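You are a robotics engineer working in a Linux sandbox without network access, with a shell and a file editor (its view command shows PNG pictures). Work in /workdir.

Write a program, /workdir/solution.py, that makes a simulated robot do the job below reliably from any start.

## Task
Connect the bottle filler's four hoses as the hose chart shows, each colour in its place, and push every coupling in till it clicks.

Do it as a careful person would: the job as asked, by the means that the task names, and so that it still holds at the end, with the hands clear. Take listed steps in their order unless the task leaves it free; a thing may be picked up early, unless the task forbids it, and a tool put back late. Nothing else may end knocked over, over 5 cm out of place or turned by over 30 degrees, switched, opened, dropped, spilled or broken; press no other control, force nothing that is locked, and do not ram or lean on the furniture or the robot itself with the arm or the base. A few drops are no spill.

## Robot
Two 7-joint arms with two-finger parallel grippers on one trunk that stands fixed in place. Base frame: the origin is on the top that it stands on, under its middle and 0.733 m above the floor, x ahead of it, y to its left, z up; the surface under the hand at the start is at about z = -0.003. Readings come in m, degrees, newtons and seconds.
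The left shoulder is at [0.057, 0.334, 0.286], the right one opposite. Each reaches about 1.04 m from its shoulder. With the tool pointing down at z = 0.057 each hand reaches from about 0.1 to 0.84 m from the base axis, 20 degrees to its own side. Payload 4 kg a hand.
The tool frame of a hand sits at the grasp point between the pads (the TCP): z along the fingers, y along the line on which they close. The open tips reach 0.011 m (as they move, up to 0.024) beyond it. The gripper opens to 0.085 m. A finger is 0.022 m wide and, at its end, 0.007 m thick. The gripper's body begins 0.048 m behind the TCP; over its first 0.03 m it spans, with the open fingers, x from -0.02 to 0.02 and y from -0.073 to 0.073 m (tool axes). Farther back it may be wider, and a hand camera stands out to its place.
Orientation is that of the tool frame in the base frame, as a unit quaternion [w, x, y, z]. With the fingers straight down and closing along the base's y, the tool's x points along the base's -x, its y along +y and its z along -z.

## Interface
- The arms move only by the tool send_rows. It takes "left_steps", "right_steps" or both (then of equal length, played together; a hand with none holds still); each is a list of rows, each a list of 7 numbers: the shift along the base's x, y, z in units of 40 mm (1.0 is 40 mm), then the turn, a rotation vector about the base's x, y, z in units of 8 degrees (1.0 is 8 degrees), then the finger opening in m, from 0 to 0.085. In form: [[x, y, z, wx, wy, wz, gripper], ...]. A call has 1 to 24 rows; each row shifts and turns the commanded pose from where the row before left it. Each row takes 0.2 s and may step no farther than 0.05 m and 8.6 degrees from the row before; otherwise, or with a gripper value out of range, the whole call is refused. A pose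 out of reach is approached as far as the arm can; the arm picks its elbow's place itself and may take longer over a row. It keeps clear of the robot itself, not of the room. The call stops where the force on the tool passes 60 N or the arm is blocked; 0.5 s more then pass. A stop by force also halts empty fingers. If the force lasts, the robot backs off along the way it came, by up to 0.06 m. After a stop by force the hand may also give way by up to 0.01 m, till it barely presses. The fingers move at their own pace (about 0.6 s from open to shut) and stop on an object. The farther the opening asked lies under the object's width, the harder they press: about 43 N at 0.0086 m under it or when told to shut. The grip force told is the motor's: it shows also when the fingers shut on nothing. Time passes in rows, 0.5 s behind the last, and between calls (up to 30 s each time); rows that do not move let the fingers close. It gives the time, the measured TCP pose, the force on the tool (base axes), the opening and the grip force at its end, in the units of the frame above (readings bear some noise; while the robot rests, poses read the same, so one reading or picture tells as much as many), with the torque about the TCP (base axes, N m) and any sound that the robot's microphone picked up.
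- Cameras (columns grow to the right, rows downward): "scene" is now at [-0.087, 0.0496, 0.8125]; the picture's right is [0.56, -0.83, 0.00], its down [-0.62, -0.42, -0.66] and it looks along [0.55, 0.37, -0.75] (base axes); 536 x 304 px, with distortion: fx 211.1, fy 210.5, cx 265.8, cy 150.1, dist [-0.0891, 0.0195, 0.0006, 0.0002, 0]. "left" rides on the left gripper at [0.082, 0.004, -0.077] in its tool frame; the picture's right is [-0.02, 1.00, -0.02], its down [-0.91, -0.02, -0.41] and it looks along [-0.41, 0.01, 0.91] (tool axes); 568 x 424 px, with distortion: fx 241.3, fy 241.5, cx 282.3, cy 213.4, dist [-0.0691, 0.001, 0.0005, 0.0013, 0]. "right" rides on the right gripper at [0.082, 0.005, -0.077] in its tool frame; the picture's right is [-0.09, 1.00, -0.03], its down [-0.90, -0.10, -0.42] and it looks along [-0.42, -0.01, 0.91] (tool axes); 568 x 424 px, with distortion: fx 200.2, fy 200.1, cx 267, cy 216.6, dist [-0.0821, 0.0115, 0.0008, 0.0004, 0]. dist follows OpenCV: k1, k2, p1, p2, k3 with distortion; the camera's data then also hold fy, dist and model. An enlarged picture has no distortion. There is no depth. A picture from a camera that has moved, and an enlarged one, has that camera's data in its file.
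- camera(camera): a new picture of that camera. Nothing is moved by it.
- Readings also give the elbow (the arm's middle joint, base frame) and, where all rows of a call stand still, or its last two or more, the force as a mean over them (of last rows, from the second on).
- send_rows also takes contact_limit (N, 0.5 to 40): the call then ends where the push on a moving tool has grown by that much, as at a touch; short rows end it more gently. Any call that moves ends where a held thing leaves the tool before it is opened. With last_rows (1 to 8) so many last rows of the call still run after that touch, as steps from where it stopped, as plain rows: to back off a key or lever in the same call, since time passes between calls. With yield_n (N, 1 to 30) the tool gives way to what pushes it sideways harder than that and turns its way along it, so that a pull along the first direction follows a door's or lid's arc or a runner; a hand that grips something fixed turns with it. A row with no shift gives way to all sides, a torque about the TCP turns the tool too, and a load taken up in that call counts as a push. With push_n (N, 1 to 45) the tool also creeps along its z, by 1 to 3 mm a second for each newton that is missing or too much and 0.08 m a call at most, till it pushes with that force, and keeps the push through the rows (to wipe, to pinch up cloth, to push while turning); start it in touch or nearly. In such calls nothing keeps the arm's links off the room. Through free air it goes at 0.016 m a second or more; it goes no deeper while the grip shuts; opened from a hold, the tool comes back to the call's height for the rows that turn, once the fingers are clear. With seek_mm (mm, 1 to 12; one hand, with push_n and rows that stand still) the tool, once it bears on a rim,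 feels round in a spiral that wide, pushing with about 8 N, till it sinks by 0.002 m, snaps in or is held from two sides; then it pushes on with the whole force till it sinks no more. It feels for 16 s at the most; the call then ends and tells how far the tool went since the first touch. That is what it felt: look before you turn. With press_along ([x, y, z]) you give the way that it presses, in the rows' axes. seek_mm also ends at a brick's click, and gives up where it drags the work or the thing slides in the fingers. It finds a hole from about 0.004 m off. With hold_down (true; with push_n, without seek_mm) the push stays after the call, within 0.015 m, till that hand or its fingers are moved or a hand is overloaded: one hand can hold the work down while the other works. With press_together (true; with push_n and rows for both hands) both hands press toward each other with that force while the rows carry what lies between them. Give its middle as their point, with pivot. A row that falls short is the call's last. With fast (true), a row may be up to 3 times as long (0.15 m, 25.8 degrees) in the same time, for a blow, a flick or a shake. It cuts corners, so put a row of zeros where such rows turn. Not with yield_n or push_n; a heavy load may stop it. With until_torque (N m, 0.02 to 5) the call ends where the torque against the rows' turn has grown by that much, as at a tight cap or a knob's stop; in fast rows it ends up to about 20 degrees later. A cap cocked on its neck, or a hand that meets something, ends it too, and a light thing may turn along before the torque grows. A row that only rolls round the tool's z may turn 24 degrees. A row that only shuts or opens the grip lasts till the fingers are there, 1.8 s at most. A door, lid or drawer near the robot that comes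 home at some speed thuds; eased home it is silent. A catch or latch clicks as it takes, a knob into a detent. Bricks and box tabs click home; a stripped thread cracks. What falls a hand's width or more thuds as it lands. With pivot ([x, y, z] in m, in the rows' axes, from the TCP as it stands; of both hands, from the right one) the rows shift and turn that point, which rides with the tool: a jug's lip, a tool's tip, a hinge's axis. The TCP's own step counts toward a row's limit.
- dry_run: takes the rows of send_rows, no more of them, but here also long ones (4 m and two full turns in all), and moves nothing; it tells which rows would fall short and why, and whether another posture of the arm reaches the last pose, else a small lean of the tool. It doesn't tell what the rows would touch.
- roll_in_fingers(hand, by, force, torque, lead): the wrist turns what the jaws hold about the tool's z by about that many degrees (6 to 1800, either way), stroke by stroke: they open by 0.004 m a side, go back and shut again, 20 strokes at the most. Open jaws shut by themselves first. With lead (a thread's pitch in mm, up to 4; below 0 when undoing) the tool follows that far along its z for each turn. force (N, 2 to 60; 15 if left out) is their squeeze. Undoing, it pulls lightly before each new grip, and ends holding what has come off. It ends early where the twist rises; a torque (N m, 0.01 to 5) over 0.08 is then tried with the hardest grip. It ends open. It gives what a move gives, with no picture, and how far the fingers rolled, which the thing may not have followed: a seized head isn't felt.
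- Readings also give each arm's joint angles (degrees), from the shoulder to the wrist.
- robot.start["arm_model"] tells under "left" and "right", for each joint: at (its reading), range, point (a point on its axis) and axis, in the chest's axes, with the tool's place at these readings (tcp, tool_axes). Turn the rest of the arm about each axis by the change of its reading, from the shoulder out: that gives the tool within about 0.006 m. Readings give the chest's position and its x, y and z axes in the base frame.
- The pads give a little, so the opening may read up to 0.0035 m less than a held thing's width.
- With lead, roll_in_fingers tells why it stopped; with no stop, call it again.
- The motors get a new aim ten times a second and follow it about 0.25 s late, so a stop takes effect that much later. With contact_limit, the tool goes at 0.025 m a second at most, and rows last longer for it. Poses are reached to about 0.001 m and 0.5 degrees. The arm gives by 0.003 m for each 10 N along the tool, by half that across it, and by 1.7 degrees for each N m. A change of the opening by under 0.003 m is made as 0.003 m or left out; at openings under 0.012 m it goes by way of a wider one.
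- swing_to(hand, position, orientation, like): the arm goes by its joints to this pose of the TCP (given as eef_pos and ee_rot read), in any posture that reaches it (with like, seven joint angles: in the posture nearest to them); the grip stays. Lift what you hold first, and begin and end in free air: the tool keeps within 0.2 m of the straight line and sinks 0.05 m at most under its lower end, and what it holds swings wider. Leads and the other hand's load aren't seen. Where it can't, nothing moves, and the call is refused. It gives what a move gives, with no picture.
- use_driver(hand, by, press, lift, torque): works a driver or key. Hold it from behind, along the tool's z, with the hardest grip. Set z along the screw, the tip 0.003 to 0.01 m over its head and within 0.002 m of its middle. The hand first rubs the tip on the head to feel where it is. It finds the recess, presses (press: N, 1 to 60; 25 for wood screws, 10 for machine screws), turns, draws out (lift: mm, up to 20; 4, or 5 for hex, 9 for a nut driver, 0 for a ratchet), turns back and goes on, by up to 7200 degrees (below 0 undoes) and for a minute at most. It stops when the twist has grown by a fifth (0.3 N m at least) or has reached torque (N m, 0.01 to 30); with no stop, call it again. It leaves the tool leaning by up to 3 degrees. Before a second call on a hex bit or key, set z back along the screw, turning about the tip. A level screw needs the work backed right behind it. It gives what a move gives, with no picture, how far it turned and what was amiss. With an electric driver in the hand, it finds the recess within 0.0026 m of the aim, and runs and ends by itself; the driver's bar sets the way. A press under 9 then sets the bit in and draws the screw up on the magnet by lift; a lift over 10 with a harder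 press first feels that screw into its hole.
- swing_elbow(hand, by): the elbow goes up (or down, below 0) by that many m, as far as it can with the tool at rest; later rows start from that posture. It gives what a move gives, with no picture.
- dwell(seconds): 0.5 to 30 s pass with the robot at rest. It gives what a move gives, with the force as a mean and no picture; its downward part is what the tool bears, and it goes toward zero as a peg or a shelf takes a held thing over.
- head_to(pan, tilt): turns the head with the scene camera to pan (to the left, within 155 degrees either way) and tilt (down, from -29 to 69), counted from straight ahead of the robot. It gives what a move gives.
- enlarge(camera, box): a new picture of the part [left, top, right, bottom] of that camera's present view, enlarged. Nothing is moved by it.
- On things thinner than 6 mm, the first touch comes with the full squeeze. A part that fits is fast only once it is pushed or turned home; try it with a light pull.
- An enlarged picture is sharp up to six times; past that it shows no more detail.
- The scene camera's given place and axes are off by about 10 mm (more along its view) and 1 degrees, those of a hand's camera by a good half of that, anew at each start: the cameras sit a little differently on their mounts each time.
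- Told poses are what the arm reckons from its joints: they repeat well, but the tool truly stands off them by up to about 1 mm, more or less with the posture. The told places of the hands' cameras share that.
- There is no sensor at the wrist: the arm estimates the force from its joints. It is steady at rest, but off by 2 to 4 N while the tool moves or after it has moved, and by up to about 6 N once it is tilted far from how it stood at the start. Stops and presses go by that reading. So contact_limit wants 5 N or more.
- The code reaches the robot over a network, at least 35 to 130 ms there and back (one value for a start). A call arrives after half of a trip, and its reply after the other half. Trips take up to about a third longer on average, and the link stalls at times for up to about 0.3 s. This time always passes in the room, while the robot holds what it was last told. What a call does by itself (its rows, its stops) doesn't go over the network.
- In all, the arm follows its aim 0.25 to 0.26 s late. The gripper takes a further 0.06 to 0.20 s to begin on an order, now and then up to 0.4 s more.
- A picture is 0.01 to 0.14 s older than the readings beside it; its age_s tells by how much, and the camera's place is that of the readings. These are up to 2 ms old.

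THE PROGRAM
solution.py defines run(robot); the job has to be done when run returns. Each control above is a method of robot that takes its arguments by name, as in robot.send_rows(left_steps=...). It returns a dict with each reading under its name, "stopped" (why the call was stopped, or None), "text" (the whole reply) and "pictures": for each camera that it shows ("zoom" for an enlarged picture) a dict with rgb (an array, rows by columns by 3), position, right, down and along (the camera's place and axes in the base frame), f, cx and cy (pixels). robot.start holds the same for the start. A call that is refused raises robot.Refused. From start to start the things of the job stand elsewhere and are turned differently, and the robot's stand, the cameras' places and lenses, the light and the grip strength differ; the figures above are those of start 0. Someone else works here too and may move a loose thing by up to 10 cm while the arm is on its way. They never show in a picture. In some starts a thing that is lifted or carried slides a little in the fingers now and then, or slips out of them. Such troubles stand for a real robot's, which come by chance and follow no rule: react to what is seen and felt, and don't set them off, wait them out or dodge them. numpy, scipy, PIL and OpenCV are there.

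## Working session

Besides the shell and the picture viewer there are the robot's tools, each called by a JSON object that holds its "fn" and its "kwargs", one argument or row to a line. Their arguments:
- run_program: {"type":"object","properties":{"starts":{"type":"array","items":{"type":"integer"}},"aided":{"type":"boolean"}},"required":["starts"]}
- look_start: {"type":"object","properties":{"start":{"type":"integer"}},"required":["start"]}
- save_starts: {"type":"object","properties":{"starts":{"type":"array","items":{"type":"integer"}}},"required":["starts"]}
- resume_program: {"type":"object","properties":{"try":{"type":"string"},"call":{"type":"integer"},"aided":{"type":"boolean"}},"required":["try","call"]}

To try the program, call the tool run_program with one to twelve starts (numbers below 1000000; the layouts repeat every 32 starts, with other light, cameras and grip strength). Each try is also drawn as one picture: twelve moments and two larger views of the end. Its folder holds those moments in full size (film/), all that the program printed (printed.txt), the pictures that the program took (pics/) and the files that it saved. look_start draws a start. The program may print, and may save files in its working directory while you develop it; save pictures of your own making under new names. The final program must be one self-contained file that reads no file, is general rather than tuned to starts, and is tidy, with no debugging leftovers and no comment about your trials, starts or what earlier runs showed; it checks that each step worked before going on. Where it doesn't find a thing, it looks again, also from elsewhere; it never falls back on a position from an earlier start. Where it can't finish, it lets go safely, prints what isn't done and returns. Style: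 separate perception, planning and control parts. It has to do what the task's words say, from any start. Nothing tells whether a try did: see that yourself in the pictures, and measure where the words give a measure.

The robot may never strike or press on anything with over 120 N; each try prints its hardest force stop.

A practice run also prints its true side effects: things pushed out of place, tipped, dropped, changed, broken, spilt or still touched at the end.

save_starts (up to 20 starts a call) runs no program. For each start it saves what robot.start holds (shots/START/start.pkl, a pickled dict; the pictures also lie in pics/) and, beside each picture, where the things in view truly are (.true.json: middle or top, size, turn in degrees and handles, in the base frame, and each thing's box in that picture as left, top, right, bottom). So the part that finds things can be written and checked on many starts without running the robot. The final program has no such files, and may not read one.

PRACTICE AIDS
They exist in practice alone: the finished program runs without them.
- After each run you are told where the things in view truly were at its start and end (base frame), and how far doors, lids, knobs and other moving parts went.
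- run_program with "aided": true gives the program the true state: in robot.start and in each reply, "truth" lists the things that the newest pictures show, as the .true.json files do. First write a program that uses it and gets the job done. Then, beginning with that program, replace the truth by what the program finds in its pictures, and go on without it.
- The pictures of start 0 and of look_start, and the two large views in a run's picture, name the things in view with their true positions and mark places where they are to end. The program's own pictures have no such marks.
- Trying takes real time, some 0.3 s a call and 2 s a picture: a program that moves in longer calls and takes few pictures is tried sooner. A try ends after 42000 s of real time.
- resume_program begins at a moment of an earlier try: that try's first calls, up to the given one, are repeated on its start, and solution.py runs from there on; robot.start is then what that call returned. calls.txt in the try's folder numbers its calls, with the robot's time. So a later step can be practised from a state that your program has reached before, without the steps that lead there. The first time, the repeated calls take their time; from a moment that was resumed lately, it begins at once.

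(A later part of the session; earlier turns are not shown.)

```bash
cd /workdir && cat src/e_3moves.py
```

```text
# ======================================================================================
# Planning: grips and routes
# ======================================================================================

HOVER = 0.055
STAGING_GAP = STEM_LENGTH + 0.022
RELEASE_OPENING = 0.025
CATCH_GAP = 0.004
TWIST = 9
RAKE_DEPTH = 0.095


def holding(at, ahead, tilt, roll, sink, back=0.002):
    """The tool pose whose pads cross a barrel's axis `sink` beyond the TCP and `back` behind its middle."""
    axes = tool_axes(ahead, tilt, roll)
    return Pose(at - back * ahead - sink * axes[:, 2], axes)


def pressing(tilt, coupling, roll):
    """A steep hold from behind, in which the wrist can bear a hard push."""
    return holding(coupling.at, coupling.ahead, tilt, roll, 0.013, 0.009)


def bringing(held, goal, roll):
    """The tool pose that brings a held coupling, given in the tool's frame, to a goal."""
    axes = tool_axes(goal.ahead, np.degrees(np.arctan2(held.ahead[2], -held.ahead[0])), roll)
    return Pose(goal.at - axes @ held.at, axes)


def leaving(row, roll):
    """The way out for open fingers round a coupling in its socket."""
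    return unit(turn(row.inward, roll) @ UP - 0.3 * row.inward)


@dataclass
class Grip:
    pose: Pose
    above: np.ndarray
    opening: float
    tilt: float = 0.0
    roll: float = 0.0
    sink: float = 0.0
    cost: float = 0.0

    def raised(self, by):
        return self.pose.shifted(self.above * by)

    def descent(self):
        return [self.raised(by) for by in (HOVER, 0.035, 0.02, 0.008, 0.0)]


@dataclass
class Move:
    """One thing to do: plug a coupling in, press it home, shift it, drag it by its hose or rake it out."""
    kind: str
    coupling: Coupling
    entry: Pose
    grip: Grip
    route: list
    cost: float
    socket: int = -1
    roll: float = 0.0
    twist: float = 0.0

    @property
    def poses(self):
        return [self.entry, self.grip.raised(HOVER), self.grip.pose, *self.route]


class Motions:
    """Works out single moves: the grip, the route and how risky they are."""

    def __init__(self, kinematics, row, space):
        self.kinematics, self.row, self.space = kinematics, row, space

    def move(self, kind, coupling, grip, route, cost, **seating):
        return Move(kind, coupling, self.kinematics.over(grip.raised(HOVER)), grip, route, cost, **seating)

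    @lru_cache(maxsize=128)
    def grips(self, coupling, least_contact, radius=BARREL_RADIUS):
        """The best grips, of different tilts, on a coupling's barrel or on a piece of hose of that radius."""
        row, space = self.row, self.space
        width = 2 * radius * row.scale
        _, into, up = row.frame.inward(coupling.at)
        floor = row.frame.at[2] if up > width / 2 - 0.004 else -1.0
        others = (space.owners != coupling.colour) | (~space.lying & (length(space.points - coupling.at) > 0.16))
        found = []
        for tilt, roll, slack in itertools.product((42, 32, 25, 17, 8), range(-21, 22, 7), (0.011, 0.006)):
            opening = round(width + slack, 3)
            pose = holding(coupling.at, coupling.ahead, tilt, roll, 0.0)
            if pose.axes[2, 2] > -0.3:
                continue
            tips = pose.outward(lattice([-0.011, -opening / 2 - 0.007, tip_reach(width)],
                                        [0.011, opening / 2 + 0.007, tip_reach(width)]))
            sink = max((floor + 0.0004 - tips[:, 2].min()) / -pose.axes[2, 2], 0.015)
            contact = 0.010 + min((tip_reach(width) - sink) / np.sin(np.radians(tilt)), 0.011)
            pose = holding(coupling.at, coupling.ahead, tilt, roll, sink)
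            grip = Grip(pose, unit(UP - tool_axes(coupling.ahead, 0, roll)[:, 2] * 2), opening, tilt, roll, sink)
            camera_height = pose.outward(lattice(*PALM_BOXES[-1]))[:, 2].min() - row.frame.at[2]
            clearance = space.clearance([grip.raised(HOVER), pose], opening)
            if contact < least_contact or camera_height < 0.015 or clearance < 0.002:
                continue
            between_pads = [[-0.011, -opening / 2, 0.0], [0.011, opening / 2, tip_reach(width)]]
            lying, raised = space.intrusion(grip.descent(), opening, others, [between_pads])
            grip.cost = (0.02 * abs(tilt - 26) + 0.025 * abs(roll) + 0.2 * (slack < 0.01)
                         + 100 * max(0.008 - clearance, 0) + 700 * lying + 250 * raised)
            found.append(grip)
        rooms = self.kinematics.room([grip.pose for grip in found]) if found else []
        found = sorted((grip for grip, room in zip(found, rooms) if room > 3), key=lambda grip: -grip.cost)
        return sorted({grip.tilt: grip for grip in found}.values(), key=lambda grip: grip.cost)[:3]

    def routes(self, coupling, grip, goal, goal_roll, heights, tethered):
        """Ways to carry a coupling to a goal without turning it through the hand's dead sector."""
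        frame = self.row.frame
        first, last = frame.inward(coupling.at), frame.inward(goal.at)
        facing = heading_of(self.row.inward)
        begin, end = (wrap(heading_of(way) - facing) for way in (coupling.ahead, goal.ahead))
        for height, lead in itertools.product(heights, (1.0, 2.0)):
            route = []
            for share in np.linspace(0, 1, 9):
                early, turned = 1 - (1 - share) ** 1.5, 1 - (1 - share) ** lead
                place = first + (last - first) * [share, early if tethered else share, 0]
                ahead = direction(facing + begin + (end - begin) * turned, pitch_of(coupling.ahead) * (1 - early))
                route.append(holding(frame.outward([*place[:2], max(height, first[2])]), ahead, grip.tilt,
                                     grip.roll + (goal_roll - grip.roll) * turned, grip.sink))
            yield route + [holding(goal.at, goal.ahead, grip.tilt, goal_roll, grip.sink)], 8 * (height - heights[0])

    def carry(self, kind, coupling, grip, goal, roll, heights, onward=(), tethered=False):
        """The cheapest move that brings a gripped coupling to a goal, or None."""
        others = self.space.owners != coupling.colour
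        load = [[-0.028, -0.009, 0.0], [0.03, 0.009, 0.03]]
        best = None
        for route, cost in self.routes(coupling, grip, goal, roll, heights, tethered):
            move = self.move(kind, coupling, grip, route, grip.cost + cost, roll=roll)
            room = self.kinematics.posture([*move.poses, *onward])[1]
            if room < 2 or self.space.clearance([move.entry, *route], 0.017) < 0.002:
                continue
            way_out = [] if onward else [route[-1].shifted(UP * rise) for rise in (0.0, 0.025, 0.05)]
            raised = self.space.intrusion(route[1:-1] + way_out, 0.017, others, [load])[1]
            move.cost += 0.08 * max(14 - room, 0) + (80 if onward else 200) * raised
            if best is None or move.cost < best.cost - 0.05:
                best = move
        return best

    def rolls_at(self, socket, hold):
        """Rolls about a socket's axis in which the hand can push a coupling home, best first.

        Each comes with its cost before it and, after it, the twist for which there is the most room.
        """
        costs = {}
        for roll in range(-42 - TWIST, 25 + TWIST, 3):
            poses = [hold(seated(self.row, socket, "", gap), roll) for gap in (0.02, CATCH_GAP, -0.003)]
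            room = self.kinematics.posture(poses)[1]
            clearance = self.space.clearance(poses[1:2], RELEASE_OPENING)
            costs[roll] = (0.012 * abs(roll) + 0.06 * max(14 - room, 0) + 400 * max(0.001 - clearance, 0)
                           + 100 * (room < 1 or clearance < -0.004))
        return sorted((costs[roll], roll, TWIST if costs[roll + TWIST] < costs[roll - TWIST] else -TWIST)
                      for roll in range(-42, 25, 6) if costs[roll] < 100)

    def plug(self, hose, socket):
        """Brings a hose's head to a socket."""
        row, moves = self.row, []
        goal, heights = seated(row, socket, hose.colour, STAGING_GAP), (row.height, row.height + 0.035)
        for grip in self.grips(hose.head, 0.011):
            def hold(there, roll, grip=grip):
                return holding(there.at, there.ahead, grip.tilt, roll, grip.sink)

            for cost, roll, twist in self.rolls_at(socket, hold)[:3]:
                move = self.carry("plug", hose.head, grip, goal, roll, heights,
                                  [hold(seated(row, socket, hose.colour), roll)], hose.plugged)
                if move:
                    moves.append(replace(move, socket=socket, twist=twist, cost=move.cost + cost))
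                    break
        return cheapest(moves)

    def press(self, coupling, socket):
        """Takes hold of a coupling that is in its socket but has not clicked."""
        ways = [(cost + 0.05 * (48 - tilt), tilt, roll, twist) for tilt in (48, 41, 34)
                for cost, roll, twist in self.rolls_at(socket, partial(pressing, tilt))]
        if not ways:
            return None
        cost, tilt, roll, twist = min(ways)
        grip = Grip(pressing(tilt, coupling, roll), leaving(self.row, roll), RELEASE_OPENING, tilt, roll)
        return self.move("press", coupling, grip, [], cost, socket=socket, roll=roll, twist=twist)

    def shift(self, hose, line):
        """Lays a hose along a line, holding it by its head."""
        goal = Coupling(hose.colour, line[-2] + 0.013 * UP, unit((line[-1] - line[-3]) * [1, 1, 0]))
        grips = self.grips(hose.head, 0.006) if hose.head.seen else []
        return cheapest(self.carry("shift", hose.head, grip, goal, grip.roll, (0.03, 0.06)) for grip in grips)

    @lru_cache(maxsize=8)
    def handles(self, hose):
        """The best holds on the hose behind a head: how many points back, the piece of hose and the grip."""
        own, found = self.space.points[self.space.owners == hose.colour], []
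        for back, sense in itertools.product(range(11, min(len(hose.line) - 3, 45), 6), (1, -1)):
            piece = Coupling(hose.colour, hose.line[-back], sense * unit(hose.line[2 - back] - hose.line[-2 - back]))
            if length(own - piece.at).min() < 0.004:
                found += [(back, piece, replace(grip, cost=grip.cost + 7 * LINE_STEP * back))
                          for grip in self.grips(piece, 0.008, HOSE_RADIUS)[:2]]
        return sorted(found, key=lambda handle: handle[-1].cost)[:6]

    def drag(self, hose, line):
        """Draws a hose onto a line, holding a piece of it that lies in the open."""
        moves = []
        for back, piece, grip in self.handles(hose):
            at, ahead = line[-1 - back], unit((line[1 - back] - line[-3 - back]) * [1, 1, 0])
            sense = np.sign(piece.ahead @ (hose.line[2 - back] - piece.at))
            goal = Coupling(hose.colour, np.array([*at[:2], max(at[2], piece.at[2]) + 0.008]), sense * ahead)
            # The end beyond the hand lags behind, so a short drag does nothing.
            if length(line[-1] - hose.head.at) > 0.04 + 0.4 * LINE_STEP * back:
                moves.append(self.carry("drag", piece, grip, goal, grip.roll, (0.03, 0.05)))
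        return cheapest(replace(move, coupling=hose.head) for move in filter(None, moves))

    def rake(self, hose):
        """Draws a head away from the housings with shut finger tips set down behind its hose."""
        row, space, coupling = self.row, self.space, hose.head
        stroke = RAKE_DEPTH + row.frame.inward(coupling.at)[1]
        own = (space.owners == coupling.colour) & space.lying & ((space.points - coupling.at) @ coupling.ahead < 0)
        if not own.any():
            return None
        reach, best = length(space.points[own] - coupling.at), None
        for behind, gap, (tilt, lean), side in itertools.product(
                (0.03, 0.05, 0.07, 0.1), (0.02, 0.014), ((0, 32), (0, 42), (15, 36), (28, 40)), (1, -1)):
            spot = space.points[own][np.argmin(np.abs(reach - behind))]
            axes = tool_axes(side * row.along, tilt, side * lean)
            pose = Pose(spot + gap * row.inward - tip_reach(0) * axes[:, 2], axes)
            pose = pose.shifted(UP * (row.frame.at[2] + 0.0003 - pose.outward(hand_points(0.0))[:, 2].min()))
            grip = Grip(pose, unit(UP - 0.05 * row.inward), 0.0)
            route = [pose.shifted(-row.inward * (gap + stroke) * share) for share in (0.25, 0.5, 0.75, 1.0)]
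            move = self.move("rake", coupling, grip, route, 8 * behind + 0.01 * tilt + 0.2 * (gap < 0.02))
            if (best and move.cost >= best.cost) or space.clearance(move.poses, 0.0) < 0.001:
                continue
            room = self.kinematics.posture(move.poses)[1]
            landing = space.intrusion(grip.descent(), 0.0, space.lying)[0]
            lying, raised = space.intrusion([pose, *route], 0.0, space.owners != coupling.colour)
            move.cost += 0.08 * max(14 - room, 0) + 700 * landing + 200 * min(lying, 0.008) + 120 * raised
            if room > 2 and (best is None or move.cost < best.cost):
                best = move
        return best


def cheapest(moves):
    return min(filter(None, moves), key=lambda move: move.cost, default=None)
```

```bash
cd /workdir && cat src/f_choice.py src/g_control.py
```

```text
# ======================================================================================
# Planning: the next move
# ======================================================================================

@dataclass
class Progress:
    """The sockets that hold a coupling, those where it has clicked, all moves made and the failed ones."""
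    filled: set
    clicked: set
    moves: list
    setbacks: list

    def grudge(self, kind, coupling):
        """Extra cost of a move that has failed at this place, or that rearranges a hose yet again."""
        failures = sum(old.kind == kind and length(old.coupling.at - coupling.at) < 0.03 for old in self.setbacks)
        repeats = sum(0.5 + 0.5 * (old.kind == kind) for old in self.moves
                      if old.socket < 0 and old.coupling.colour == coupling.colour)
        return 2.0 * failures + repeats * (kind not in ("plug", "press"))


class Planner:
    """Weighs the moves that are open now, each by its own risk and by the trouble that it leaves."""

    EXTRA_MOVE = {"rake": 1.0, "shift": 1.5, "drag": 1.7}

    def __init__(self, kinematics, row, chart, survey, progress):
        self.row, self.chart, self.progress = row, chart, progress
        self.motions = Motions(kinematics, row, Space(row, survey, progress.filled))
        hoses = survey.hoses([seated(row, socket, chart[socket]) for socket in progress.filled])
        lies = [Lie(hose.colour, row.frame.inward(hose.line), hose.plugged) for hose in hoses]
        self.outlook = Outlook(row, chart, lies, survey.stacked(hoses))
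        # Each loose end, as the head of its hose.
        self.heads = [(hose, lie) for hose, lie in zip(hoses, lies) if hose.plugged < 2]
        self.heads += [(hose.reversed(), lie.reversed()) for hose, lie in self.heads if not hose.plugged]

    def moves(self):
        """The moves that have been worked out, best first."""
        moves = self.plugs() + self.presses()
        for least_cost, plan in sorted(self.helps(), key=lambda pair: pair[0]):
            if any(move.cost <= least_cost for move in moves):
                break
            moves += [replace(move, cost=move.cost + least_cost) for move in filter(None, [plan()])]
        return sorted(moves, key=lambda move: move.cost)

    def plugs(self):
        """A move for each end that can be plugged in; notes in the outlook where that is harder than it seems."""
        outlook, found, snags = self.outlook, [], {}
        for hose, lie in self.heads:
            move = hose.head.seen and self.motions.plug(hose, outlook.sockets_for(lie)[0])
            risk = move.cost + outlook.tangle_cost(lie) + self.progress.grudge("plug", hose.head) if move else 6.0
            snags[hose.colour] = (max(risk - outlook.reach_cost(lie), 0), *snags.get(hose.colour, ()))
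            if move:
                found.append((move, risk + outlook.burden(lie) + outlook.tail_cost(lie) + 0.3 * (not lie.plugged), lie))
        for colour, pair in snags.items():
            outlook.lies[colour].snags = pair
        return [replace(move, cost=cost + outlook.trouble(outlook.plugged(lie))) for move, cost, lie in found]

    def presses(self):
        moves = [self.motions.press(seated(self.row, socket, self.chart[socket], CATCH_GAP), socket)
                 for socket in self.progress.filled - self.progress.clicked]
        return [replace(move, cost=self.outlook.trouble() - 3 + self.progress.grudge("press", move.coupling))
                for move in filter(None, moves)]

    def helps(self):
        """Moves that make the rest easier: the least that each can cost, and the call that works it out."""
        outlook, motions = self.outlook, self.motions
        for hose, lie in self.heads:
            extra = {kind: cost + self.progress.grudge(kind, hose.head) for kind, cost in self.EXTRA_MOVE.items()}
            extra["shift"] += 2 * outlook.tangle_cost(lie)
            into = lie.line[-1, 1]
            if into > 0.02 - RAKE_DEPTH:
                bowed = lie.line - np.linspace(0, 1, len(lie.line))[:, None] ** 2 * [0, into + RAKE_DEPTH + 0.015, 0]
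                yield extra["rake"] + outlook.trouble(Lie(lie.colour, bowed, lie.plugged)), partial(motions.rake, hose)
            chosen = []
            for cost, other in sorted(((risk + outlook.trouble(other), other)
                                       for other, risk in outlook.rearrangements(lie)), key=lambda pair: pair[0]):
                if len(chosen) < 4 and all(length(other.line[-1] - head) > 0.05 for head in chosen):
                    chosen.append(other.line[-1])
                    for kind in ("shift", "drag"):
                        yield extra[kind] + cost, partial(getattr(motions, kind), hose, self.row.frame.outward(other.line))


# ======================================================================================
# Control
# ======================================================================================

class Hand:
    """One arm with its gripper and camera."""

    ROW_SHIFT, ROW_TURN, MOST_ROWS = 0.04, 8.0, 24
    OPEN = 0.085

    def __init__(self, robot, side):
        self.robot, self.side = robot, side
        self.kinematics = Kinematics(side, robot.start)
        self.opening = self.OPEN
        self.clicks = 0
        self.reading = robot.start
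        self.lens = robot.start["pictures"][side]
        self.told_mount = self.pose.inverse().carry(camera_pose(self.lens))
        self.camera_error = mount_error(np.zeros(6))
        corners = np.array([(0, 0), np.shape(self.lens["rgb"])[1::-1]])
        self.field = np.clip((corners - [self.lens["cx"], self.lens["cy"]]) / self.lens["f"],
                             [-1.2, -0.9], [1.2, 0.9])

    @property
    def mount(self):
        return self.told_mount.carry(self.camera_error)

    @property
    def pose(self):
        w, x, y, z = self.reading[f"{self.side}_ee_rot"]
        return Pose(np.array(self.reading[f"{self.side}_eef_pos"], float),
                    Rotation.from_quat([x, y, z, w]).as_matrix())

    @property
    def width(self):
        return self.reading[f"{self.side}_width"]

    @property
    def joints(self):
        return np.array(self.reading[f"{self.side}_joint angles"])

    @property
    def force(self):
        return np.array(self.reading.get(f"{self.side}_mean force", self.reading[f"{self.side}_force"]))

    def _note(self, reply):
        self.reading = reply
        self.clicks += any(sound in str(reply.get("heard")) for sound in ("snap", "click"))
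        self.clicks -= "pop" in str(reply.get("heard"))
        return not reply["stopped"]

    def _rows(self, poses, step, swing):
        rows, last = [], self.pose
        for pose in poses:
            shift, spin = pose.at - last.at, turn_between(last.axes, pose.axes)
            count = max(1, int(np.ceil(max(length(shift) / step, length(spin) / swing))))
            row = np.concatenate([shift / self.ROW_SHIFT, spin / self.ROW_TURN]) / count
            rows += [row.tolist() + [self.opening]] * count
            last = pose
        return rows

    def _still(self, count):
        return [[0.0] * 6 + [self.opening]] * count

    def _send(self, rows, **options):
        return self.robot.send_rows(**{f"{self.side}_steps": rows}, **options)

    def can_follow(self, poses):
        """Whether the arm, from its present posture, reaches these poses one after another."""
        reply = self.robot.dry_run(**{f"{self.side}_steps": self._rows(poses, 4.0, 180.0)})
        return "fall short" not in reply["text"]

    def follow(self, poses, step=0.04, swing=8.0, settle=1, **options):
        """Goes straight from pose to pose; tells whether nothing stopped the arm."""
        rows = self._rows(poses, step, swing) + self._still(settle)
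        for first in range(0, len(rows), self.MOST_ROWS):
            if not self._note(self._send(rows[first:first + self.MOST_ROWS], **options)):
                return False
        return True

    def swing(self, pose, joints):
        x, y, z, w = Rotation.from_matrix(pose.axes).as_quat().tolist()
        try:
            return self._note(self.robot.swing_to(hand=self.side, position=pose.at.tolist(),
                                                  orientation=[w, x, y, z], like=joints.tolist()))
        except self.robot.Refused:
            return False

    def travel(self, pose, onward=()):
        """Goes through free air to a pose, in a posture that suits the poses after it."""
        joints, room = self.kinematics.posture([pose, *onward])
        if room > 0 and self.swing(pose, joints):
            return self.follow([pose])
        return self.can_follow([pose]) and self.follow([pose], settle=2)

    def touch(self, pose):
        """Goes gently toward a pose until it meets something; tells how far short it ended."""
        self.follow([pose], step=0.004, contact_limit=8)
        return length(self.pose.at - pose.at)

    def set_fingers(self, opening):
        self.opening = opening
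        return self._note(self._send(self._still(2)))

    def push(self, way, force, pivot, twist):
        """Presses along a way, twisting to and fro about it so that a seal slides in."""
        out, back = ([0.0] * 3 + (way * share * twist / self.ROW_TURN).tolist() + [self.opening]
                     for share in (1 / 3, -1 / 3))
        rows = self._still(2) + 2 * (3 * [out] + 3 * [back]) + self._still(3)
        return self._note(self._send(rows, push_n=force, press_along=way.tolist(),
                                     pivot=(pivot - self.pose.at).tolist()))

    def ease_off(self, way):
        """Takes a push back without drawing away."""
        return self._note(self._send(self._still(6), push_n=1, press_along=way.tolist()))

    def seek(self, way, force):
        """Feels for a hole along a way and presses into it."""
        return self._note(self._send(self._still(3), push_n=force, press_along=way.tolist(), seek_mm=7))

    def come_to_rest(self):
        for _ in range(6):
            before = self.pose
            self._note(self.robot.dwell(seconds=0.5))
            if length(self.pose.at - before.at) < 0.0004 and length(turn_between(before.axes, self.pose.axes)) < 0.2:
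                return

    def look(self, points, focal=520.0):
        """A view, enlarged to about this focal length, of the part that holds these points."""
        self.come_to_rest()
        lens = self.lens
        size, centre = np.array(np.shape(lens["rgb"])[1::-1]), np.array([lens["cx"], lens["cy"]])
        k1, k2 = lens.get("dist", (0.0, 0.0))[:2]
        local = self.pose.carry(self.mount).inward(points)
        slopes = local[:, :2] / np.maximum(local[:, 2:], 0.01)
        low = np.clip(slopes.min(0), 1.1 * self.field[0], self.field[1] - 0.2)
        high = np.clip(slopes.max(0), low + 0.2, 1.1 * self.field[1])
        counts = np.maximum(np.ceil((high - low) * focal / size - 0.2), 1).astype(int)
        span = (high - low) / counts
        tiles = []
        for place in np.ndindex(*counts):
            part = lattice(low + span * place - 0.01, low + span * place + span + 0.01, 3)
            square = (part ** 2).sum(1, keepdims=True)
            pixels = part * (1 + k1 * square + k2 * square ** 2) * lens["f"] + centre
            first = np.clip(pixels.min(0), 0, size - 30)
            box = [int(edge) for edge in (*first, *np.clip(pixels.max(0) + 1, first + 30, size))]
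            tiles.append(self.robot.enlarge(camera=self.side, box=box)["pictures"]["zoom"])
        view = View.stitched(tiles, low, high, focal).corrected(self.camera_error)
        view.clear[view.silhouette(self.pose.outward(lattice(low - 0.002, high + 0.002))
                                   for low, high in finger_boxes(self.width))] = 0
        return view
```

```bash
cd /workdir && cat src/h_1setup.py src/h_2job.py
```

```text
# ======================================================================================
# The job: getting to know the filler
# ======================================================================================

class CannotFinish(Exception):
    """Raised where the job cannot go on."""


# Widely turned looks at the sockets: the place along the row that is looked at, the camera's
# standpoint in the row's frame, and the tool's heading, tilt and roll.
SOCKET_LOOKS = ((0.25, (0.25, -0.25, 0.28), 85, 25, -10), (0.06, (0.17, -0.20, 0.24), 120, 30, 0),
                (0.08, (0.00, -0.18, 0.25), 90, 15, -20), (0.14, (0.02, -0.20, 0.24), 50, 35, 0),
                (0.38, (0.27, -0.20, 0.23), 45, 35, 0), (0.43, (0.36, -0.19, 0.22), 80, 25, -30),
                (0.30, (0.28, -0.22, 0.21), 90, 40, -10), (0.20, (0.28, -0.20, 0.24), 130, 25, -10))
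CHART_STANDPOINTS = ((0.24, -0.22, 0.28), (0.15, -0.15, 0.30), (0.30, -0.28, 0.25))


def park(hand, side_place):
    """Takes a hand up and back, out of the other one's way."""
    for x, z in ((0.30, 0.50), (0.32, 0.46), (0.36, 0.42)):
        pose = Pose(np.array([x, side_place, z]), hand.pose.axes)
        if hand.can_follow([pose]) and hand.follow([pose]):
            return


def search_row(hand):
    """Looks across the bench from one place after another until the sockets show."""
    near = hand.pose.at[1] + 0.05
    for x, y in ((0.55, 0.0), (0.5, -0.1), (0.5, 0.08), (0.42, -0.03), (0.6, -0.2)):
        if hand.travel(Pose(np.array([x, near + y, 0.31]), tool_axes(direction(90), 25))):
            region = lattice([0.15, near + y + 0.08, 0.03], [1.0, near + y + 0.45, 0.08], 3)
            row = find_row(hand.look(region, 600))
            if row:
                return row
    raise CannotFinish("the filler's sockets were not found")


def measure_row(hand, row):
    """Measures every socket from several sides, which also calibrates the hand's camera."""
    sightings = []
    for count, (place, standpoint, heading, tilt, roll) in enumerate(SOCKET_LOOKS * 2, 1):
        repeated = count > len(SOCKET_LOOKS)
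        axes = row.frame.axes @ tool_axes(direction(heading), tilt, roll)
        eye = row.frame.outward(standpoint) + repeated * 0.03 * (row.along - row.inward)
        if not hand.travel(Pose(eye - axes @ hand.mount.at, axes)):
            continue
        half = 0.3 if count % len(SOCKET_LOOKS) == 1 else 0.14
        view = hand.look(row.frame.outward(lattice([place - half, -0.02, 0.02], [place + half, 0.02, 0.09])))
        for number, socket in enumerate(row.sockets):
            pixel = spot_socket(view, socket, row.along, 0.022)
            if pixel is not None:
                sightings.append((view.corrected(hand.camera_error.inverse()), number, pixel))
        if not sightings:
            continue
        row, hand.camera_error, miss = calibrate(row, sightings)
        times_seen = np.bincount([number for _, number, _ in sightings], minlength=len(row.sockets))
        if count >= len(SOCKET_LOOKS) and times_seen.min() >= 2 and miss < 0.001:
            return row
    raise CannotFinish("the sockets could not be measured")


def study_chart(hand, row):
    patch = chart_patch(row)
    for standpoint in CHART_STANDPOINTS:
        if hand.travel(viewpoint(hand, row, standpoint, patch)):
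            reading = read_chart(hand.look(patch), row)
            if reading:
                return reading
    raise CannotFinish("the hose chart could not be read")


def prepare(robot):
    """Gives the hand that is to work, the measured sockets and the colour due in each."""
    left, right = Hand(robot, "left"), Hand(robot, "right")
    park(left, left.pose.at[1] + 0.08)
    hand, row = right, search_row(right)
    if row.sockets[:, 1].mean() > 0.28:
        park(right, right.kinematics.shoulder[1])
        hand = left
    row = measure_row(hand, row)
    return hand, row, study_chart(hand, row)


# ======================================================================================
# The job: connecting the hoses
# ======================================================================================

# Sets of camera standpoints in the row's frame; the next set is taken where one shows too little.
SURVEY_STANDPOINTS = (((0.38, -0.33, 0.36), (0.22, -0.10, 0.35), (0.06, -0.31, 0.36)),
                      ((0.42, -0.15, 0.32), (0.25, -0.43, 0.32), (0.04, -0.14, 0.33)))
MOST_MOVES = 40
ENTERING_FORCE = 16
FIRST_FORCES, PRESSING_FORCES = (20, 24, 28, 32), (24, 29, 34, 39, 45)


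class Fitter:
    """Carries out single moves and checks each of their steps."""

    def __init__(self, hand, row, palette):
        self.hand, self.row, self.palette = hand, row, palette
        self.clicks_before = hand.clicks

    def has_clicked(self):
        return self.hand.clicks > self.clicks_before

    def close_sight(self, coupling):
        view = self.hand.look(coupling.frame.outward(lattice([-0.035, -0.022, -0.018], [0.035, 0.022, 0.018])), 700)
        return Sight(view, self.palette.masks(view), coupling.colour)

    def confirm(self, expected):
        """A lying coupling's exact place, seen from just above it; None if it isn't there any more."""
        found, match = fit_coupling(expected, [self.close_sight(expected)], self.row.scale,
                                    (0.005, 0.005, 0.0003, 1.0, 10.0))
        return found if match > 0.6 and length(found.at - expected.at) < 0.007 else None

    def check_hold(self, held):
        """The held coupling in the tool's frame, after any small slip; None if it has slipped far."""
        pose, above = self.hand.pose, np.cross(held.ahead, [0, 1, 0])
        rise = nose_rise(held.placed(pose), pose.axes @ above, self.close_sight(held.placed(pose)), self.row.scale)
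        if rise is None or abs(rise) > 0.007:
            return None
        return replace(held, at=held.at + above * (rise - np.clip(rise, -0.0006, 0.0006)))

    def holds_barrel(self):
        return -0.003 < self.hand.width - 2 * BARREL_RADIUS * self.row.scale < 0.002

    def gap(self, held, socket):
        return (seated(self.row, socket, held.colour).at - self.hand.pose.outward(held.at)) @ self.row.inward

    def approach(self, move):
        hand = self.hand
        hand.opening = move.grip.opening
        return (hand.travel(move.entry, move.poses[1:]) and hand.can_follow(move.poses[1:])
                and hand.follow([move.grip.raised(HOVER)], step=0.03))

    def descend(self, grip):
        return self.hand.follow([grip.raised(0.02)], step=0.015) and self.hand.touch(grip.pose) < 0.003

    def rise(self, above=UP):
        """Goes up into free air, well off the filler."""
        hand = self.hand
        clear = hand.pose.shifted(above * 0.045)
        high = hand.kinematics.over(clear)
        if not hand.follow([clear], step=0.015, settle=0):
            hand.follow([clear], step=0.008, settle=0)
        back = high.shifted(0.04 * UP - self.row.inward * max(self.row.frame.inward(high.at)[1] + 0.12, 0))
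        hand.follow([high, back] if hand.can_follow([high, back]) else [high], settle=0)

    def let_go(self, above=UP):
        self.hand.set_fingers(max(RELEASE_OPENING, self.hand.opening))
        self.rise(above)

    def pick_up(self, move):
        """Takes the move's coupling; gives it in the tool's frame, or None with the hand withdrawn."""
        hand, expected = self.hand, move.coupling
        found = self.approach(move) and self.confirm(expected)
        if found:
            grip = replace(move.grip, pose=found.frame.carry(expected.frame.inverse()).carry(move.grip.pose))
            if self.descend(grip):
                held = found.placed(hand.pose.inverse())
                if hand.set_fingers(0.0) and self.holds_barrel():
                    return Coupling(held.colour, held.at * [1, 0, 1], unit(held.ahead * [1, 0, 1]))
        self.let_go(move.grip.above)
        return None

    def carry(self, route):
        return self.hand.follow(route, step=0.016, swing=6.0) and self.holds_barrel()

    def lay_down(self):
        hand = self.hand
        lowest = hand.pose.outward(hand_points(0.017))[:, 2].min()
        hand.touch(hand.pose.shifted(UP * (self.row.frame.at[2] + 0.002 - lowest)))
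        self.let_go()

    def push_home(self, move, forces):
        """Pushes harder and harder until the coupling clicks."""
        hand, row = self.hand, self.row
        for force in forces:
            if self.has_clicked() or not hand.push(row.inward, force, row.sockets[move.socket], move.twist):
                break

    def insert(self, gripped, move):
        """Brings the held coupling so deep into its socket that it stays there."""
        hand, row = self.hand, self.row
        for _ in range(2):
            held = self.check_hold(gripped)
            if held is None:
                return False
            for gap in (0.012, 0.003):
                goal = seated(row, move.socket, held.colour, STEM_LENGTH * row.scale + gap)
                hand.follow([bringing(held, goal, move.roll)], step=0.008)
            self.clicks_before = hand.clicks
            hand.seek(row.inward, ENTERING_FORCE)
            if self.gap(held, move.socket) < 0.85 * STEM_LENGTH * row.scale:
                self.push_home(move, FIRST_FORCES)
            hand.ease_off(row.inward)
            if self.has_clicked() or self.gap(held, move.socket) < 2 * CATCH_GAP:
                return True
            if not self.carry([hand.pose.shifted(-0.015 * row.inward), move.route[-1]]):
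                return False
        return False

    def plug(self, move):
        held = self.pick_up(move)
        if held is None:
            return False
        if not self.carry(move.route):
            self.let_go()
            return False
        if not self.insert(held, move):
            self.carry(move.route[::-1])
            self.lay_down()
            return False
        self.let_go(leaving(self.row, move.roll))
        return True

    def press(self, move):
        hand = self.hand
        if self.approach(move) and self.descend(move.grip) and hand.set_fingers(0.0) and self.holds_barrel():
            self.push_home(move, PRESSING_FORCES)
            hand.ease_off(self.row.inward)
        self.let_go(move.grip.above)
        return self.has_clicked()

    def shift(self, move):
        if self.pick_up(move) is None:
            return False
        carried = self.carry(move.route)
        self.lay_down()
        return carried

    def drag(self, move):
        hand = self.hand
        held = self.approach(move) and self.descend(move.grip) and hand.set_fingers(0.0) and hand.width > 0.0015
        drawn = held and hand.follow(move.route, step=0.012, swing=6.0, contact_limit=18)
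        self.let_go()
        return drawn

    def rake(self, move):
        done = self.approach(move) and self.descend(move.grip) and self.hand.follow(move.route, step=0.01)
        self.rise()
        return done


class Job:
    """Looks at the bench and makes the best move, until every coupling has clicked."""

    def __init__(self, hand, row, chart):
        self.hand, self.row, self.chart = hand, row, chart
        self.palette = None
        self.progress = Progress(set(), set(), [], [])

    def survey(self, standpoints):
        hand, row = self.hand, self.row
        region = row.frame.outward([*lattice([-0.12, -0.36, 0.01], [0.63, 0.0, 0.03], 5),
                                    *lattice([-0.02, -0.04, 0.04], [0.52, 0.0, 0.075], 3)])
        views = [hand.look(region, 480) for standpoint in standpoints
                 if hand.travel(viewpoint(hand, row, standpoint, region))]
        if len(views) < 2:
            return None
        self.palette = self.palette or bench_palette(views, row)
        return Survey(views, self.palette, row)

    def review(self, survey):
        """Puts right what is noted of each socket where the pictures show otherwise."""
        progress = self.progress
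        for socket, colour in enumerate(self.chart):
            tries = sum(move.socket == socket for move in progress.moves)
            if not tries:
                continue
            gap = survey.seat_gap(socket, colour)
            if gap is not None and gap < 2 * CATCH_GAP:
                progress.filled.add(socket)
                # A coupling that sits flush after being pressed is home, even if its click went unheard.
                if gap < CATCH_GAP / 2 and any(move.socket == socket for move in progress.setbacks if move.kind == "press"):
                    progress.clicked.add(socket)
            elif survey.is_empty(socket):
                progress.filled.discard(socket)
                progress.clicked.discard(socket)

    def perform(self, move):
        fitter, progress = Fitter(self.hand, self.row, self.palette), self.progress
        progress.moves.append(move)
        if not getattr(fitter, move.kind)(move):
            progress.setbacks.append(move)
        elif move.socket >= 0:
            progress.filled.add(move.socket)
            if fitter.has_clicked():
                progress.clicked.add(move.socket)

    def connect(self):
        vain_looks = 0
        while vain_looks <= len(SURVEY_STANDPOINTS):
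            survey = self.survey(SURVEY_STANDPOINTS[(vain_looks + len(self.progress.setbacks)) % len(SURVEY_STANDPOINTS)])
            vain_looks += 1
            if survey is None:
                continue
            self.review(survey)
            if not self.unfinished():
                return
            if len(self.progress.moves) >= MOST_MOVES:
                raise CannotFinish("too many moves have failed")
            for move in Planner(self.hand.kinematics, self.row, self.chart, survey, self.progress).moves()[:1]:
                self.perform(move)
                vain_looks = 0
        raise CannotFinish("no loose coupling can be taken")

    def unfinished(self):
        return [f"{self.chart[socket]} hose in {name}" for socket, name in enumerate(SOCKET_NAMES)
                if socket not in self.progress.clicked]


def run(robot):
    job = None
    try:
        job = Job(*prepare(robot))
        job.connect()
        print("All four hoses are connected, and every coupling has clicked.")
    except (CannotFinish, robot.Refused) as reason:
        print(f"Stopped: {reason}. Not done: {', '.join(job.unfinished()) if job else 'all hoses'}.")
```

```bash
cd /workdir && cat src/c_3hoses.py
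```

```text
# ======================================================================================
# Perception: hoses and their couplings
# ======================================================================================

BARREL_RADIUS, BARREL_HALF = 0.0085, 0.013
NECK_RADIUS, NECK_END = 0.0055, 0.021
STEM_LENGTH = 0.016
HOSE_RADIUS, HOSE_SPAN = 0.003, 0.355
LINE_STEP, CROSSING = 0.005, 0.006
BENCH_DEPTH = 0.30
PUMP_COLOUR = "blue"
LARGEST_GLINT = 200


@dataclass(eq=False)
class Coupling:
    """A hose end: the middle of its barrel and the way that its stem points; if not seen, only guessed."""
    colour: str
    at: np.ndarray
    ahead: np.ndarray
    seen: bool = True

    @property
    def frame(self):
        side = unit(np.cross(UP + [1e-6, 0, 0], self.ahead))
        return Pose(self.at, np.column_stack([self.ahead, side, np.cross(self.ahead, side)]))

    def placed(self, pose):
        """This coupling, given in the frame of a pose, in that pose's parent frame."""
        return Coupling(self.colour, pose.outward(self.at), pose.axes @ self.ahead)


@dataclass(eq=False)
class Hose:
    """Points every LINE_STEP from a hose's tail to its head, and how many ends are in sockets, the tail first."""
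    colour: str
    line: np.ndarray
    tail: Coupling
    head: Coupling
    plugged: int

    def reversed(self):
        return replace(self, line=self.line[::-1], tail=self.head, head=self.tail)


def lathe(profile):
    """Points on circles round the x axis, from (place, radius) pairs."""
    angles = np.linspace(0, 2 * np.pi, 32, endpoint=False)
    return np.array([[place, radius * np.cos(angle), radius * np.sin(angle)]
                     for place, radius in profile for angle in angles])


BARREL = lathe([(side * (BARREL_HALF - bevel), BARREL_RADIUS - 0.001 + bevel)
                for side in (-1, 1) for bevel in (0.0, 0.001)])
NECK = lathe([(-BARREL_HALF, NECK_RADIUS + 0.0012), (-NECK_END - 0.002, NECK_RADIUS + 0.0012)])


class Sight:
    """What one view tells of one colour; in front of solids of the same colour it tells nothing."""

    def __init__(self, view, masks, colour, alike=()):
        self.view = view
        own = masks[colour]
        doubtful = np.any([mask for other, mask in masks.items() if other != colour], 0) | (view.clear == 0)
        merged = own & view.silhouette(alike)
        own, doubtful = own & ~merged, doubtful | merged
        own = cv2.morphologyEx(cv2.medianBlur(own.astype(np.uint8), 3), cv2.MORPH_CLOSE, np.ones((3, 3)))
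        _, gaps, sizes, _ = cv2.connectedComponentsWithStats(1 - own, connectivity=4)
        own[sizes[gaps, cv2.CC_STAT_AREA] < LARGEST_GLINT] = 1
        inside, outside = (cv2.distanceTransform(part, cv2.DIST_L2, 5) for part in (own, 1 - own))
        self.inset = cv2.GaussianBlur(np.where(own, inside - 0.5, 0.5 - np.minimum(outside, 200)), (0, 0), 0.7)
        self.doubtful = cv2.dilate(doubtful.astype(np.uint8), np.ones((5, 5)))

    def depth_inside(self, points):
        """How far inside the colour's outline the points are seen, in metres."""
        return self.view.sample(self.inset, points) * self.view.depth(points) / self.view.focal

    def judges(self, points):
        return self.view.shows(points) & (self.view.sample(self.doubtful, points) < 0.5)

    def middle_rays(self):
        ridge = (self.inset > 0.8) & (self.inset > cv2.dilate(self.inset, np.ones((3, 3))) - 0.35)
        return self.view.rays(np.argwhere(ridge)[:, ::-1])

    def outline(self, coupling, scale):
        """Points of the barrel, in its own frame, on the part of its outline that can be judged."""
        frame = coupling.frame
        pixels = self.view.project(frame.outward(scale * BARREL)).astype(np.float32)
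        hull = cv2.convexHull(pixels, returnPoints=False).ravel()
        hull = np.append(hull, hull[0])
        way = np.concatenate([[0], np.cumsum(length(np.diff(pixels[hull], axis=0)))])
        stops = np.linspace(0, way[-1], 48, endpoint=False)
        points = np.column_stack([np.interp(stops, way, column) for column in scale * BARREL[hull].T])
        neck = cv2.convexHull(self.view.project(frame.outward(scale * NECK)).astype(np.float32))
        free = [cv2.pointPolygonTest(neck, pixel.tolist(), False) < 0
                for pixel in self.view.project(frame.outward(points))]
        return points[np.array(free) & self.judges(frame.outward(points))]


def fit_coupling(guess, sights, scale, leeway=(0.01, 0.01, 0.01, 20.0, 20.0)):
    """Lays a coupling's outline onto the pictures; gives it and the share of outline that fits.

    Leeway tells how far the guess may be off: along, beside and above it, in pitch and in heading.
    """
    start, units = guess.frame, np.array([0.001, 0.001, 0.001, 3.0, 3.0])
    values, misses = np.zeros(5), np.zeros(0)

    def frame_of(values):
        change = values * units
        return start.carry(Pose(change[:3], Rotation.from_rotvec([0, *change[3:]], degrees=True).as_matrix()))

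    def residuals(values):
        frame = frame_of(values)
        return np.concatenate([sight.depth_inside(frame.outward(outline)) / 0.001
                               for sight, outline in zip(sights, outlines)] + [values * units / leeway])

    found = guess
    for softness in (2.0, 0.7, 0.5):
        outlines = [sight.outline(found, scale) for sight in sights]
        values, misses = fit(residuals, values, 0.15, softness, "cauchy")
        found = Coupling(guess.colour, frame_of(values).at, frame_of(values).axes[:, 0])
    return found, np.sum(np.abs(misses[:-5]) < 1.0) / max(len(misses) - 5, 20)


def nose_rise(coupling, above, sight, scale):
    """How far along `above` a barrel's upper front edge is seen from where it should be, or None."""
    rises = np.arange(-0.01, 0.01, 0.0002)
    edge = coupling.at + scale * (BARREL_HALF * coupling.ahead + (BARREL_RADIUS - 0.0004) * above)
    inside = sight.depth_inside(edge + rises[:, None] * above)
    borders = np.flatnonzero((inside[:-12] > 0) & (inside[1:-11] <= 0) & (inside[12:] < -0.001))
    return rises[borders[-1]] if len(borders) else None


def trace_hose(sights, row):
    """Points along the middle of a hose, and its radius there, where the views agree."""
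    heights = row.frame.at[2] + np.arange(-0.09, 0.15, 0.0012)
    points, radii = [], []
    for sight in sights:
        rays, eye = sight.middle_rays(), sight.view.camera.at
        rays = rays[::max(2, len(rays) // 800), None]
        tries = eye + rays * ((heights - eye[2]) / np.minimum(rays[..., 2], -0.1))[..., None]
        others = [other for other in sights if other is not sight]
        inside = np.array([other.depth_inside(tries) for other in others])
        shown = np.array([other.view.shows(tries) for other in others])
        agrees = shown & (inside > 0.0005)
        denies = np.array([other.judges(tries) for other in others]) & (inside < -0.0015)
        along, into, up = np.moveaxis(row.frame.inward(tries), -1, 0)
        possible = (along > -0.25) & (along < 0.65) & ((up > -0.002) | (into < 0.03 - BENCH_DEPTH) | (along < -0.1))
        score = np.where(possible, (inside * agrees).sum(0) - denies.sum(0), -1.0)
        best = np.arange(len(tries)), score.argmax(1)
        good = score[best] > 0
        radius = np.minimum((inside * agrees).max(0)[best], sight.depth_inside(tries[best]))
        points.append(tries[best][good])
        radii.append(radius[good])
    points, radii = np.concatenate(points), np.concatenate(radii)
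    keep = strands(points, row)
    return points[keep], radii[keep]


def strands(points, row):
    """Marks the points that form long strands, or lie on the bench next to one."""
    tree = cKDTree(points)
    keep = np.zeros(len(points), bool)
    crowded = tree.query_ball_point(points, 0.005, return_length=True) >= 4
    if not crowded.any():
        return keep
    groups = np.zeros(len(points), int)
    groups[crowded] = fclusterdata(points[crowded], 0.012, "distance")
    for group in range(1, groups.max() + 1):
        keep[groups == group] = length(np.ptp(points[groups == group], axis=0)) > 0.065
    beside = cKDTree(points[keep]).query(points)[0] < 0.12
    return keep | (crowded & beside & (row.frame.inward(points)[:, 2] < 0.025))


def thread(points, first, last=None):
    """A smooth line through scattered points, from one place to another or as far as the points lead."""
    points = np.vstack([first, points] + ([] if last is None else [last]))
    tree = minimum_spanning_tree(length(points[:, None] - points) + 1e-6)
    if last is None:
        tree.data[tree.data > 0.13] = 0
        tree.eliminate_zeros()
    ways, parents = dijkstra(tree, directed=False, indices=0, return_predecessors=True)
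    chain = [np.argmax(np.where(np.isfinite(ways), ways, -1)) if last is None else len(points) - 1]
    while chain[-1]:
        chain.append(parents[chain[-1]])
    rough = evenly(points[chain[::-1]], 0.003)
    return evenly(np.vstack([first, ndimage.gaussian_filter1d(rough, 2.0, axis=0), points[chain[0]]]), LINE_STEP)


def guessed_end(colour, line, beyond=0.0):
    ahead = unit((line[-1] - line[-8]) * [1, 1, 0])
    return Coupling(colour, line[-1] + beyond * ahead, ahead, seen=False)


def find_couplings(colour, points, radii, sights, row):
    """The couplings of one colour: thick places of its hose that have a barrel's outline."""
    ways = np.array([direction(heading, pitch) for pitch in (0, -25, -50, -75, 25, 50)
                     for heading in range(0, 360, 10)])
    # From the hose over the barrel to past the stem: how far in or out of the colour each place lies.
    places = row.scale * np.array([-0.034, -0.026, -0.018, -0.006, 0.006, 0.02, 0.026])
    widths = row.scale * np.array([0.003, 0.003, 0.005, 0.007, 0.007, -0.003, -0.003])

    def likeliest(at, ways):
        spine = at + ways[:, None] * places[:, None]
        faults = sum((np.clip((widths - sight.depth_inside(spine)) * np.sign(widths), 0, 0.008)
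                      * sight.judges(spine)).sum(1) for sight in sights)
        return Coupling(colour, at, ways[np.argmin(faults)])

    def fitted(guess):
        rough, _ = fit_coupling(guess, sights, row.scale)
        return fit_coupling(likeliest(rough.at, np.array([rough.ahead, -rough.ahead])), sights, row.scale)

    found, thick = [], radii > 0.6 * row.scale * BARREL_RADIUS
    for _ in range(5):
        if not thick.any():
            break
        distance = length(points - points[np.argmax(radii * thick)])
        at = points[thick & (distance < 0.015)].mean(0)
        thick &= distance > 0.025
        coupling, match = fitted(likeliest(at, ways[:36]))
        if match < 0.85:
            coupling, match = max((coupling, match), fitted(likeliest(at, ways[36:])), key=lambda pair: pair[1])
        if match > 0.5 and all(length(coupling.at - other.at) > 0.014 for other, _ in found):
            found.append((settled(coupling, row), match))
    return [coupling for coupling, _ in sorted(found, key=lambda pair: -pair[1])[:2]]


def settled(coupling, row):
    """Limits a coupling's pitch to what its height over the bench allows."""
    _, into, up = row.frame.inward(coupling.at)
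    spare = up - row.scale * BARREL_RADIUS
    if into < -BENCH_DEPTH + 0.02 or spare < -0.003:
        return coupling
    most = np.degrees(max(spare - 0.0005, 0) / BARREL_HALF)
    return replace(coupling, ahead=direction(heading_of(coupling.ahead),
                                             np.clip(pitch_of(coupling.ahead), -most, most)))


def seated(row, socket, colour, gap=0.0):
    """A coupling in line with a socket, its barrel that far from the face."""
    return Coupling(colour, row.sockets[socket] - (row.scale * BARREL_HALF + gap) * row.inward, row.inward)


class Survey:
    """All hoses as they lie now, from views of several standpoints."""

    def __init__(self, views, palette, row):
        masks = [palette.masks(view) for view in views]
        pump = row.frame.outward(lattice(*row.housings()[PUMP] + [[-0.003], [0.003]]))
        self.views, self.row = views, row
        self.sights, self.points, self.radii, self.couplings = {}, {}, {}, []
        for colour in COLOURS:
            alike = [pump] if colour == PUMP_COLOUR else []
            self.sights[colour] = [Sight(view, mask, colour, alike) for view, mask in zip(views, masks)]
            points, radii = trace_hose(self.sights[colour], row)
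            self.couplings += find_couplings(colour, points, radii, self.sights[colour], row)
            _, few = np.unique(np.rint(points / 0.003), axis=0, return_index=True)
            self.points[colour], self.radii[colour] = points[few], np.maximum(radii[few], HOSE_RADIUS)

    def hoses(self, plugs):
        """The hoses that are seen, given the couplings that are known to be in sockets."""
        found, count = [], round(HOSE_SPAN / LINE_STEP)
        for colour, points in self.points.items():
            fixed = [plug for plug in plugs if plug.colour == colour]
            ends = fixed + [coupling for coupling in self.couplings if coupling.colour == colour
                            and all(length(coupling.at - plug.at) > 0.02 for plug in plugs)]
            if len(points) < 20:
                continue
            first = ends[0].at if ends else thread(points, points[0])[-1]
            line = thread(points, first, ends[1].at) if len(ends) > 1 else thread(points, first)[:count]
            if len(line) < count / 4:
                continue
            ends = ends or [guessed_end(colour, line[::-1])]
            if len(ends) == 1:
                ends.append(guessed_end(colour, line, LINE_STEP * (count - len(line))))
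                line = evenly(np.vstack([line, ends[1].at]), LINE_STEP)
            found.append(Hose(colour, line, ends[0], ends[1], len(fixed)))
        return found

    def stacked(self, hoses):
        """Pairs of colours where the first hose crosses over the second: it is higher, and seen unbroken."""
        def exposure(hose, crossing):
            near = hose.line[length(hose.line - crossing) < 0.016]
            return crossing[2] + np.mean([np.clip(sight.depth_inside(evenly(near, 0.002)).min(), -0.003, 0.002)
                                          for sight in self.sights[hose.colour]])

        pairs = set()
        for one, other in itertools.combinations(hoses, 2):
            apart = length(one.line[:, None, :2] - other.line[:, :2])
            least = apart.min(1)
            for index in np.flatnonzero((least < CROSSING) & (least == ndimage.minimum_filter1d(least, 11))):
                above = exposure(one, one.line[index]) > exposure(other, other.line[apart[index].argmin()])
                pairs.add((one.colour, other.colour) if above else (other.colour, one.colour))
        return pairs

    def is_empty(self, socket):
        return any(spot_socket(view, self.row.sockets[socket], self.row.along, 0.003) is not None
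                   for view in self.views)

    def seat_gap(self, socket, colour):
        """How far the coupling in a socket stands off its face; None if none is made out there."""
        fits = [fit_coupling(seated(self.row, socket, colour, gap), self.sights[colour], self.row.scale,
                             (0.01, 0.001, 0.0005, 2.0, 2.0)) for gap in (0.0, 0.009)]
        coupling, match = max(fits, key=lambda pair: pair[1])
        return (seated(self.row, socket, colour).at - coupling.at) @ self.row.inward if match > 0.6 else None
```

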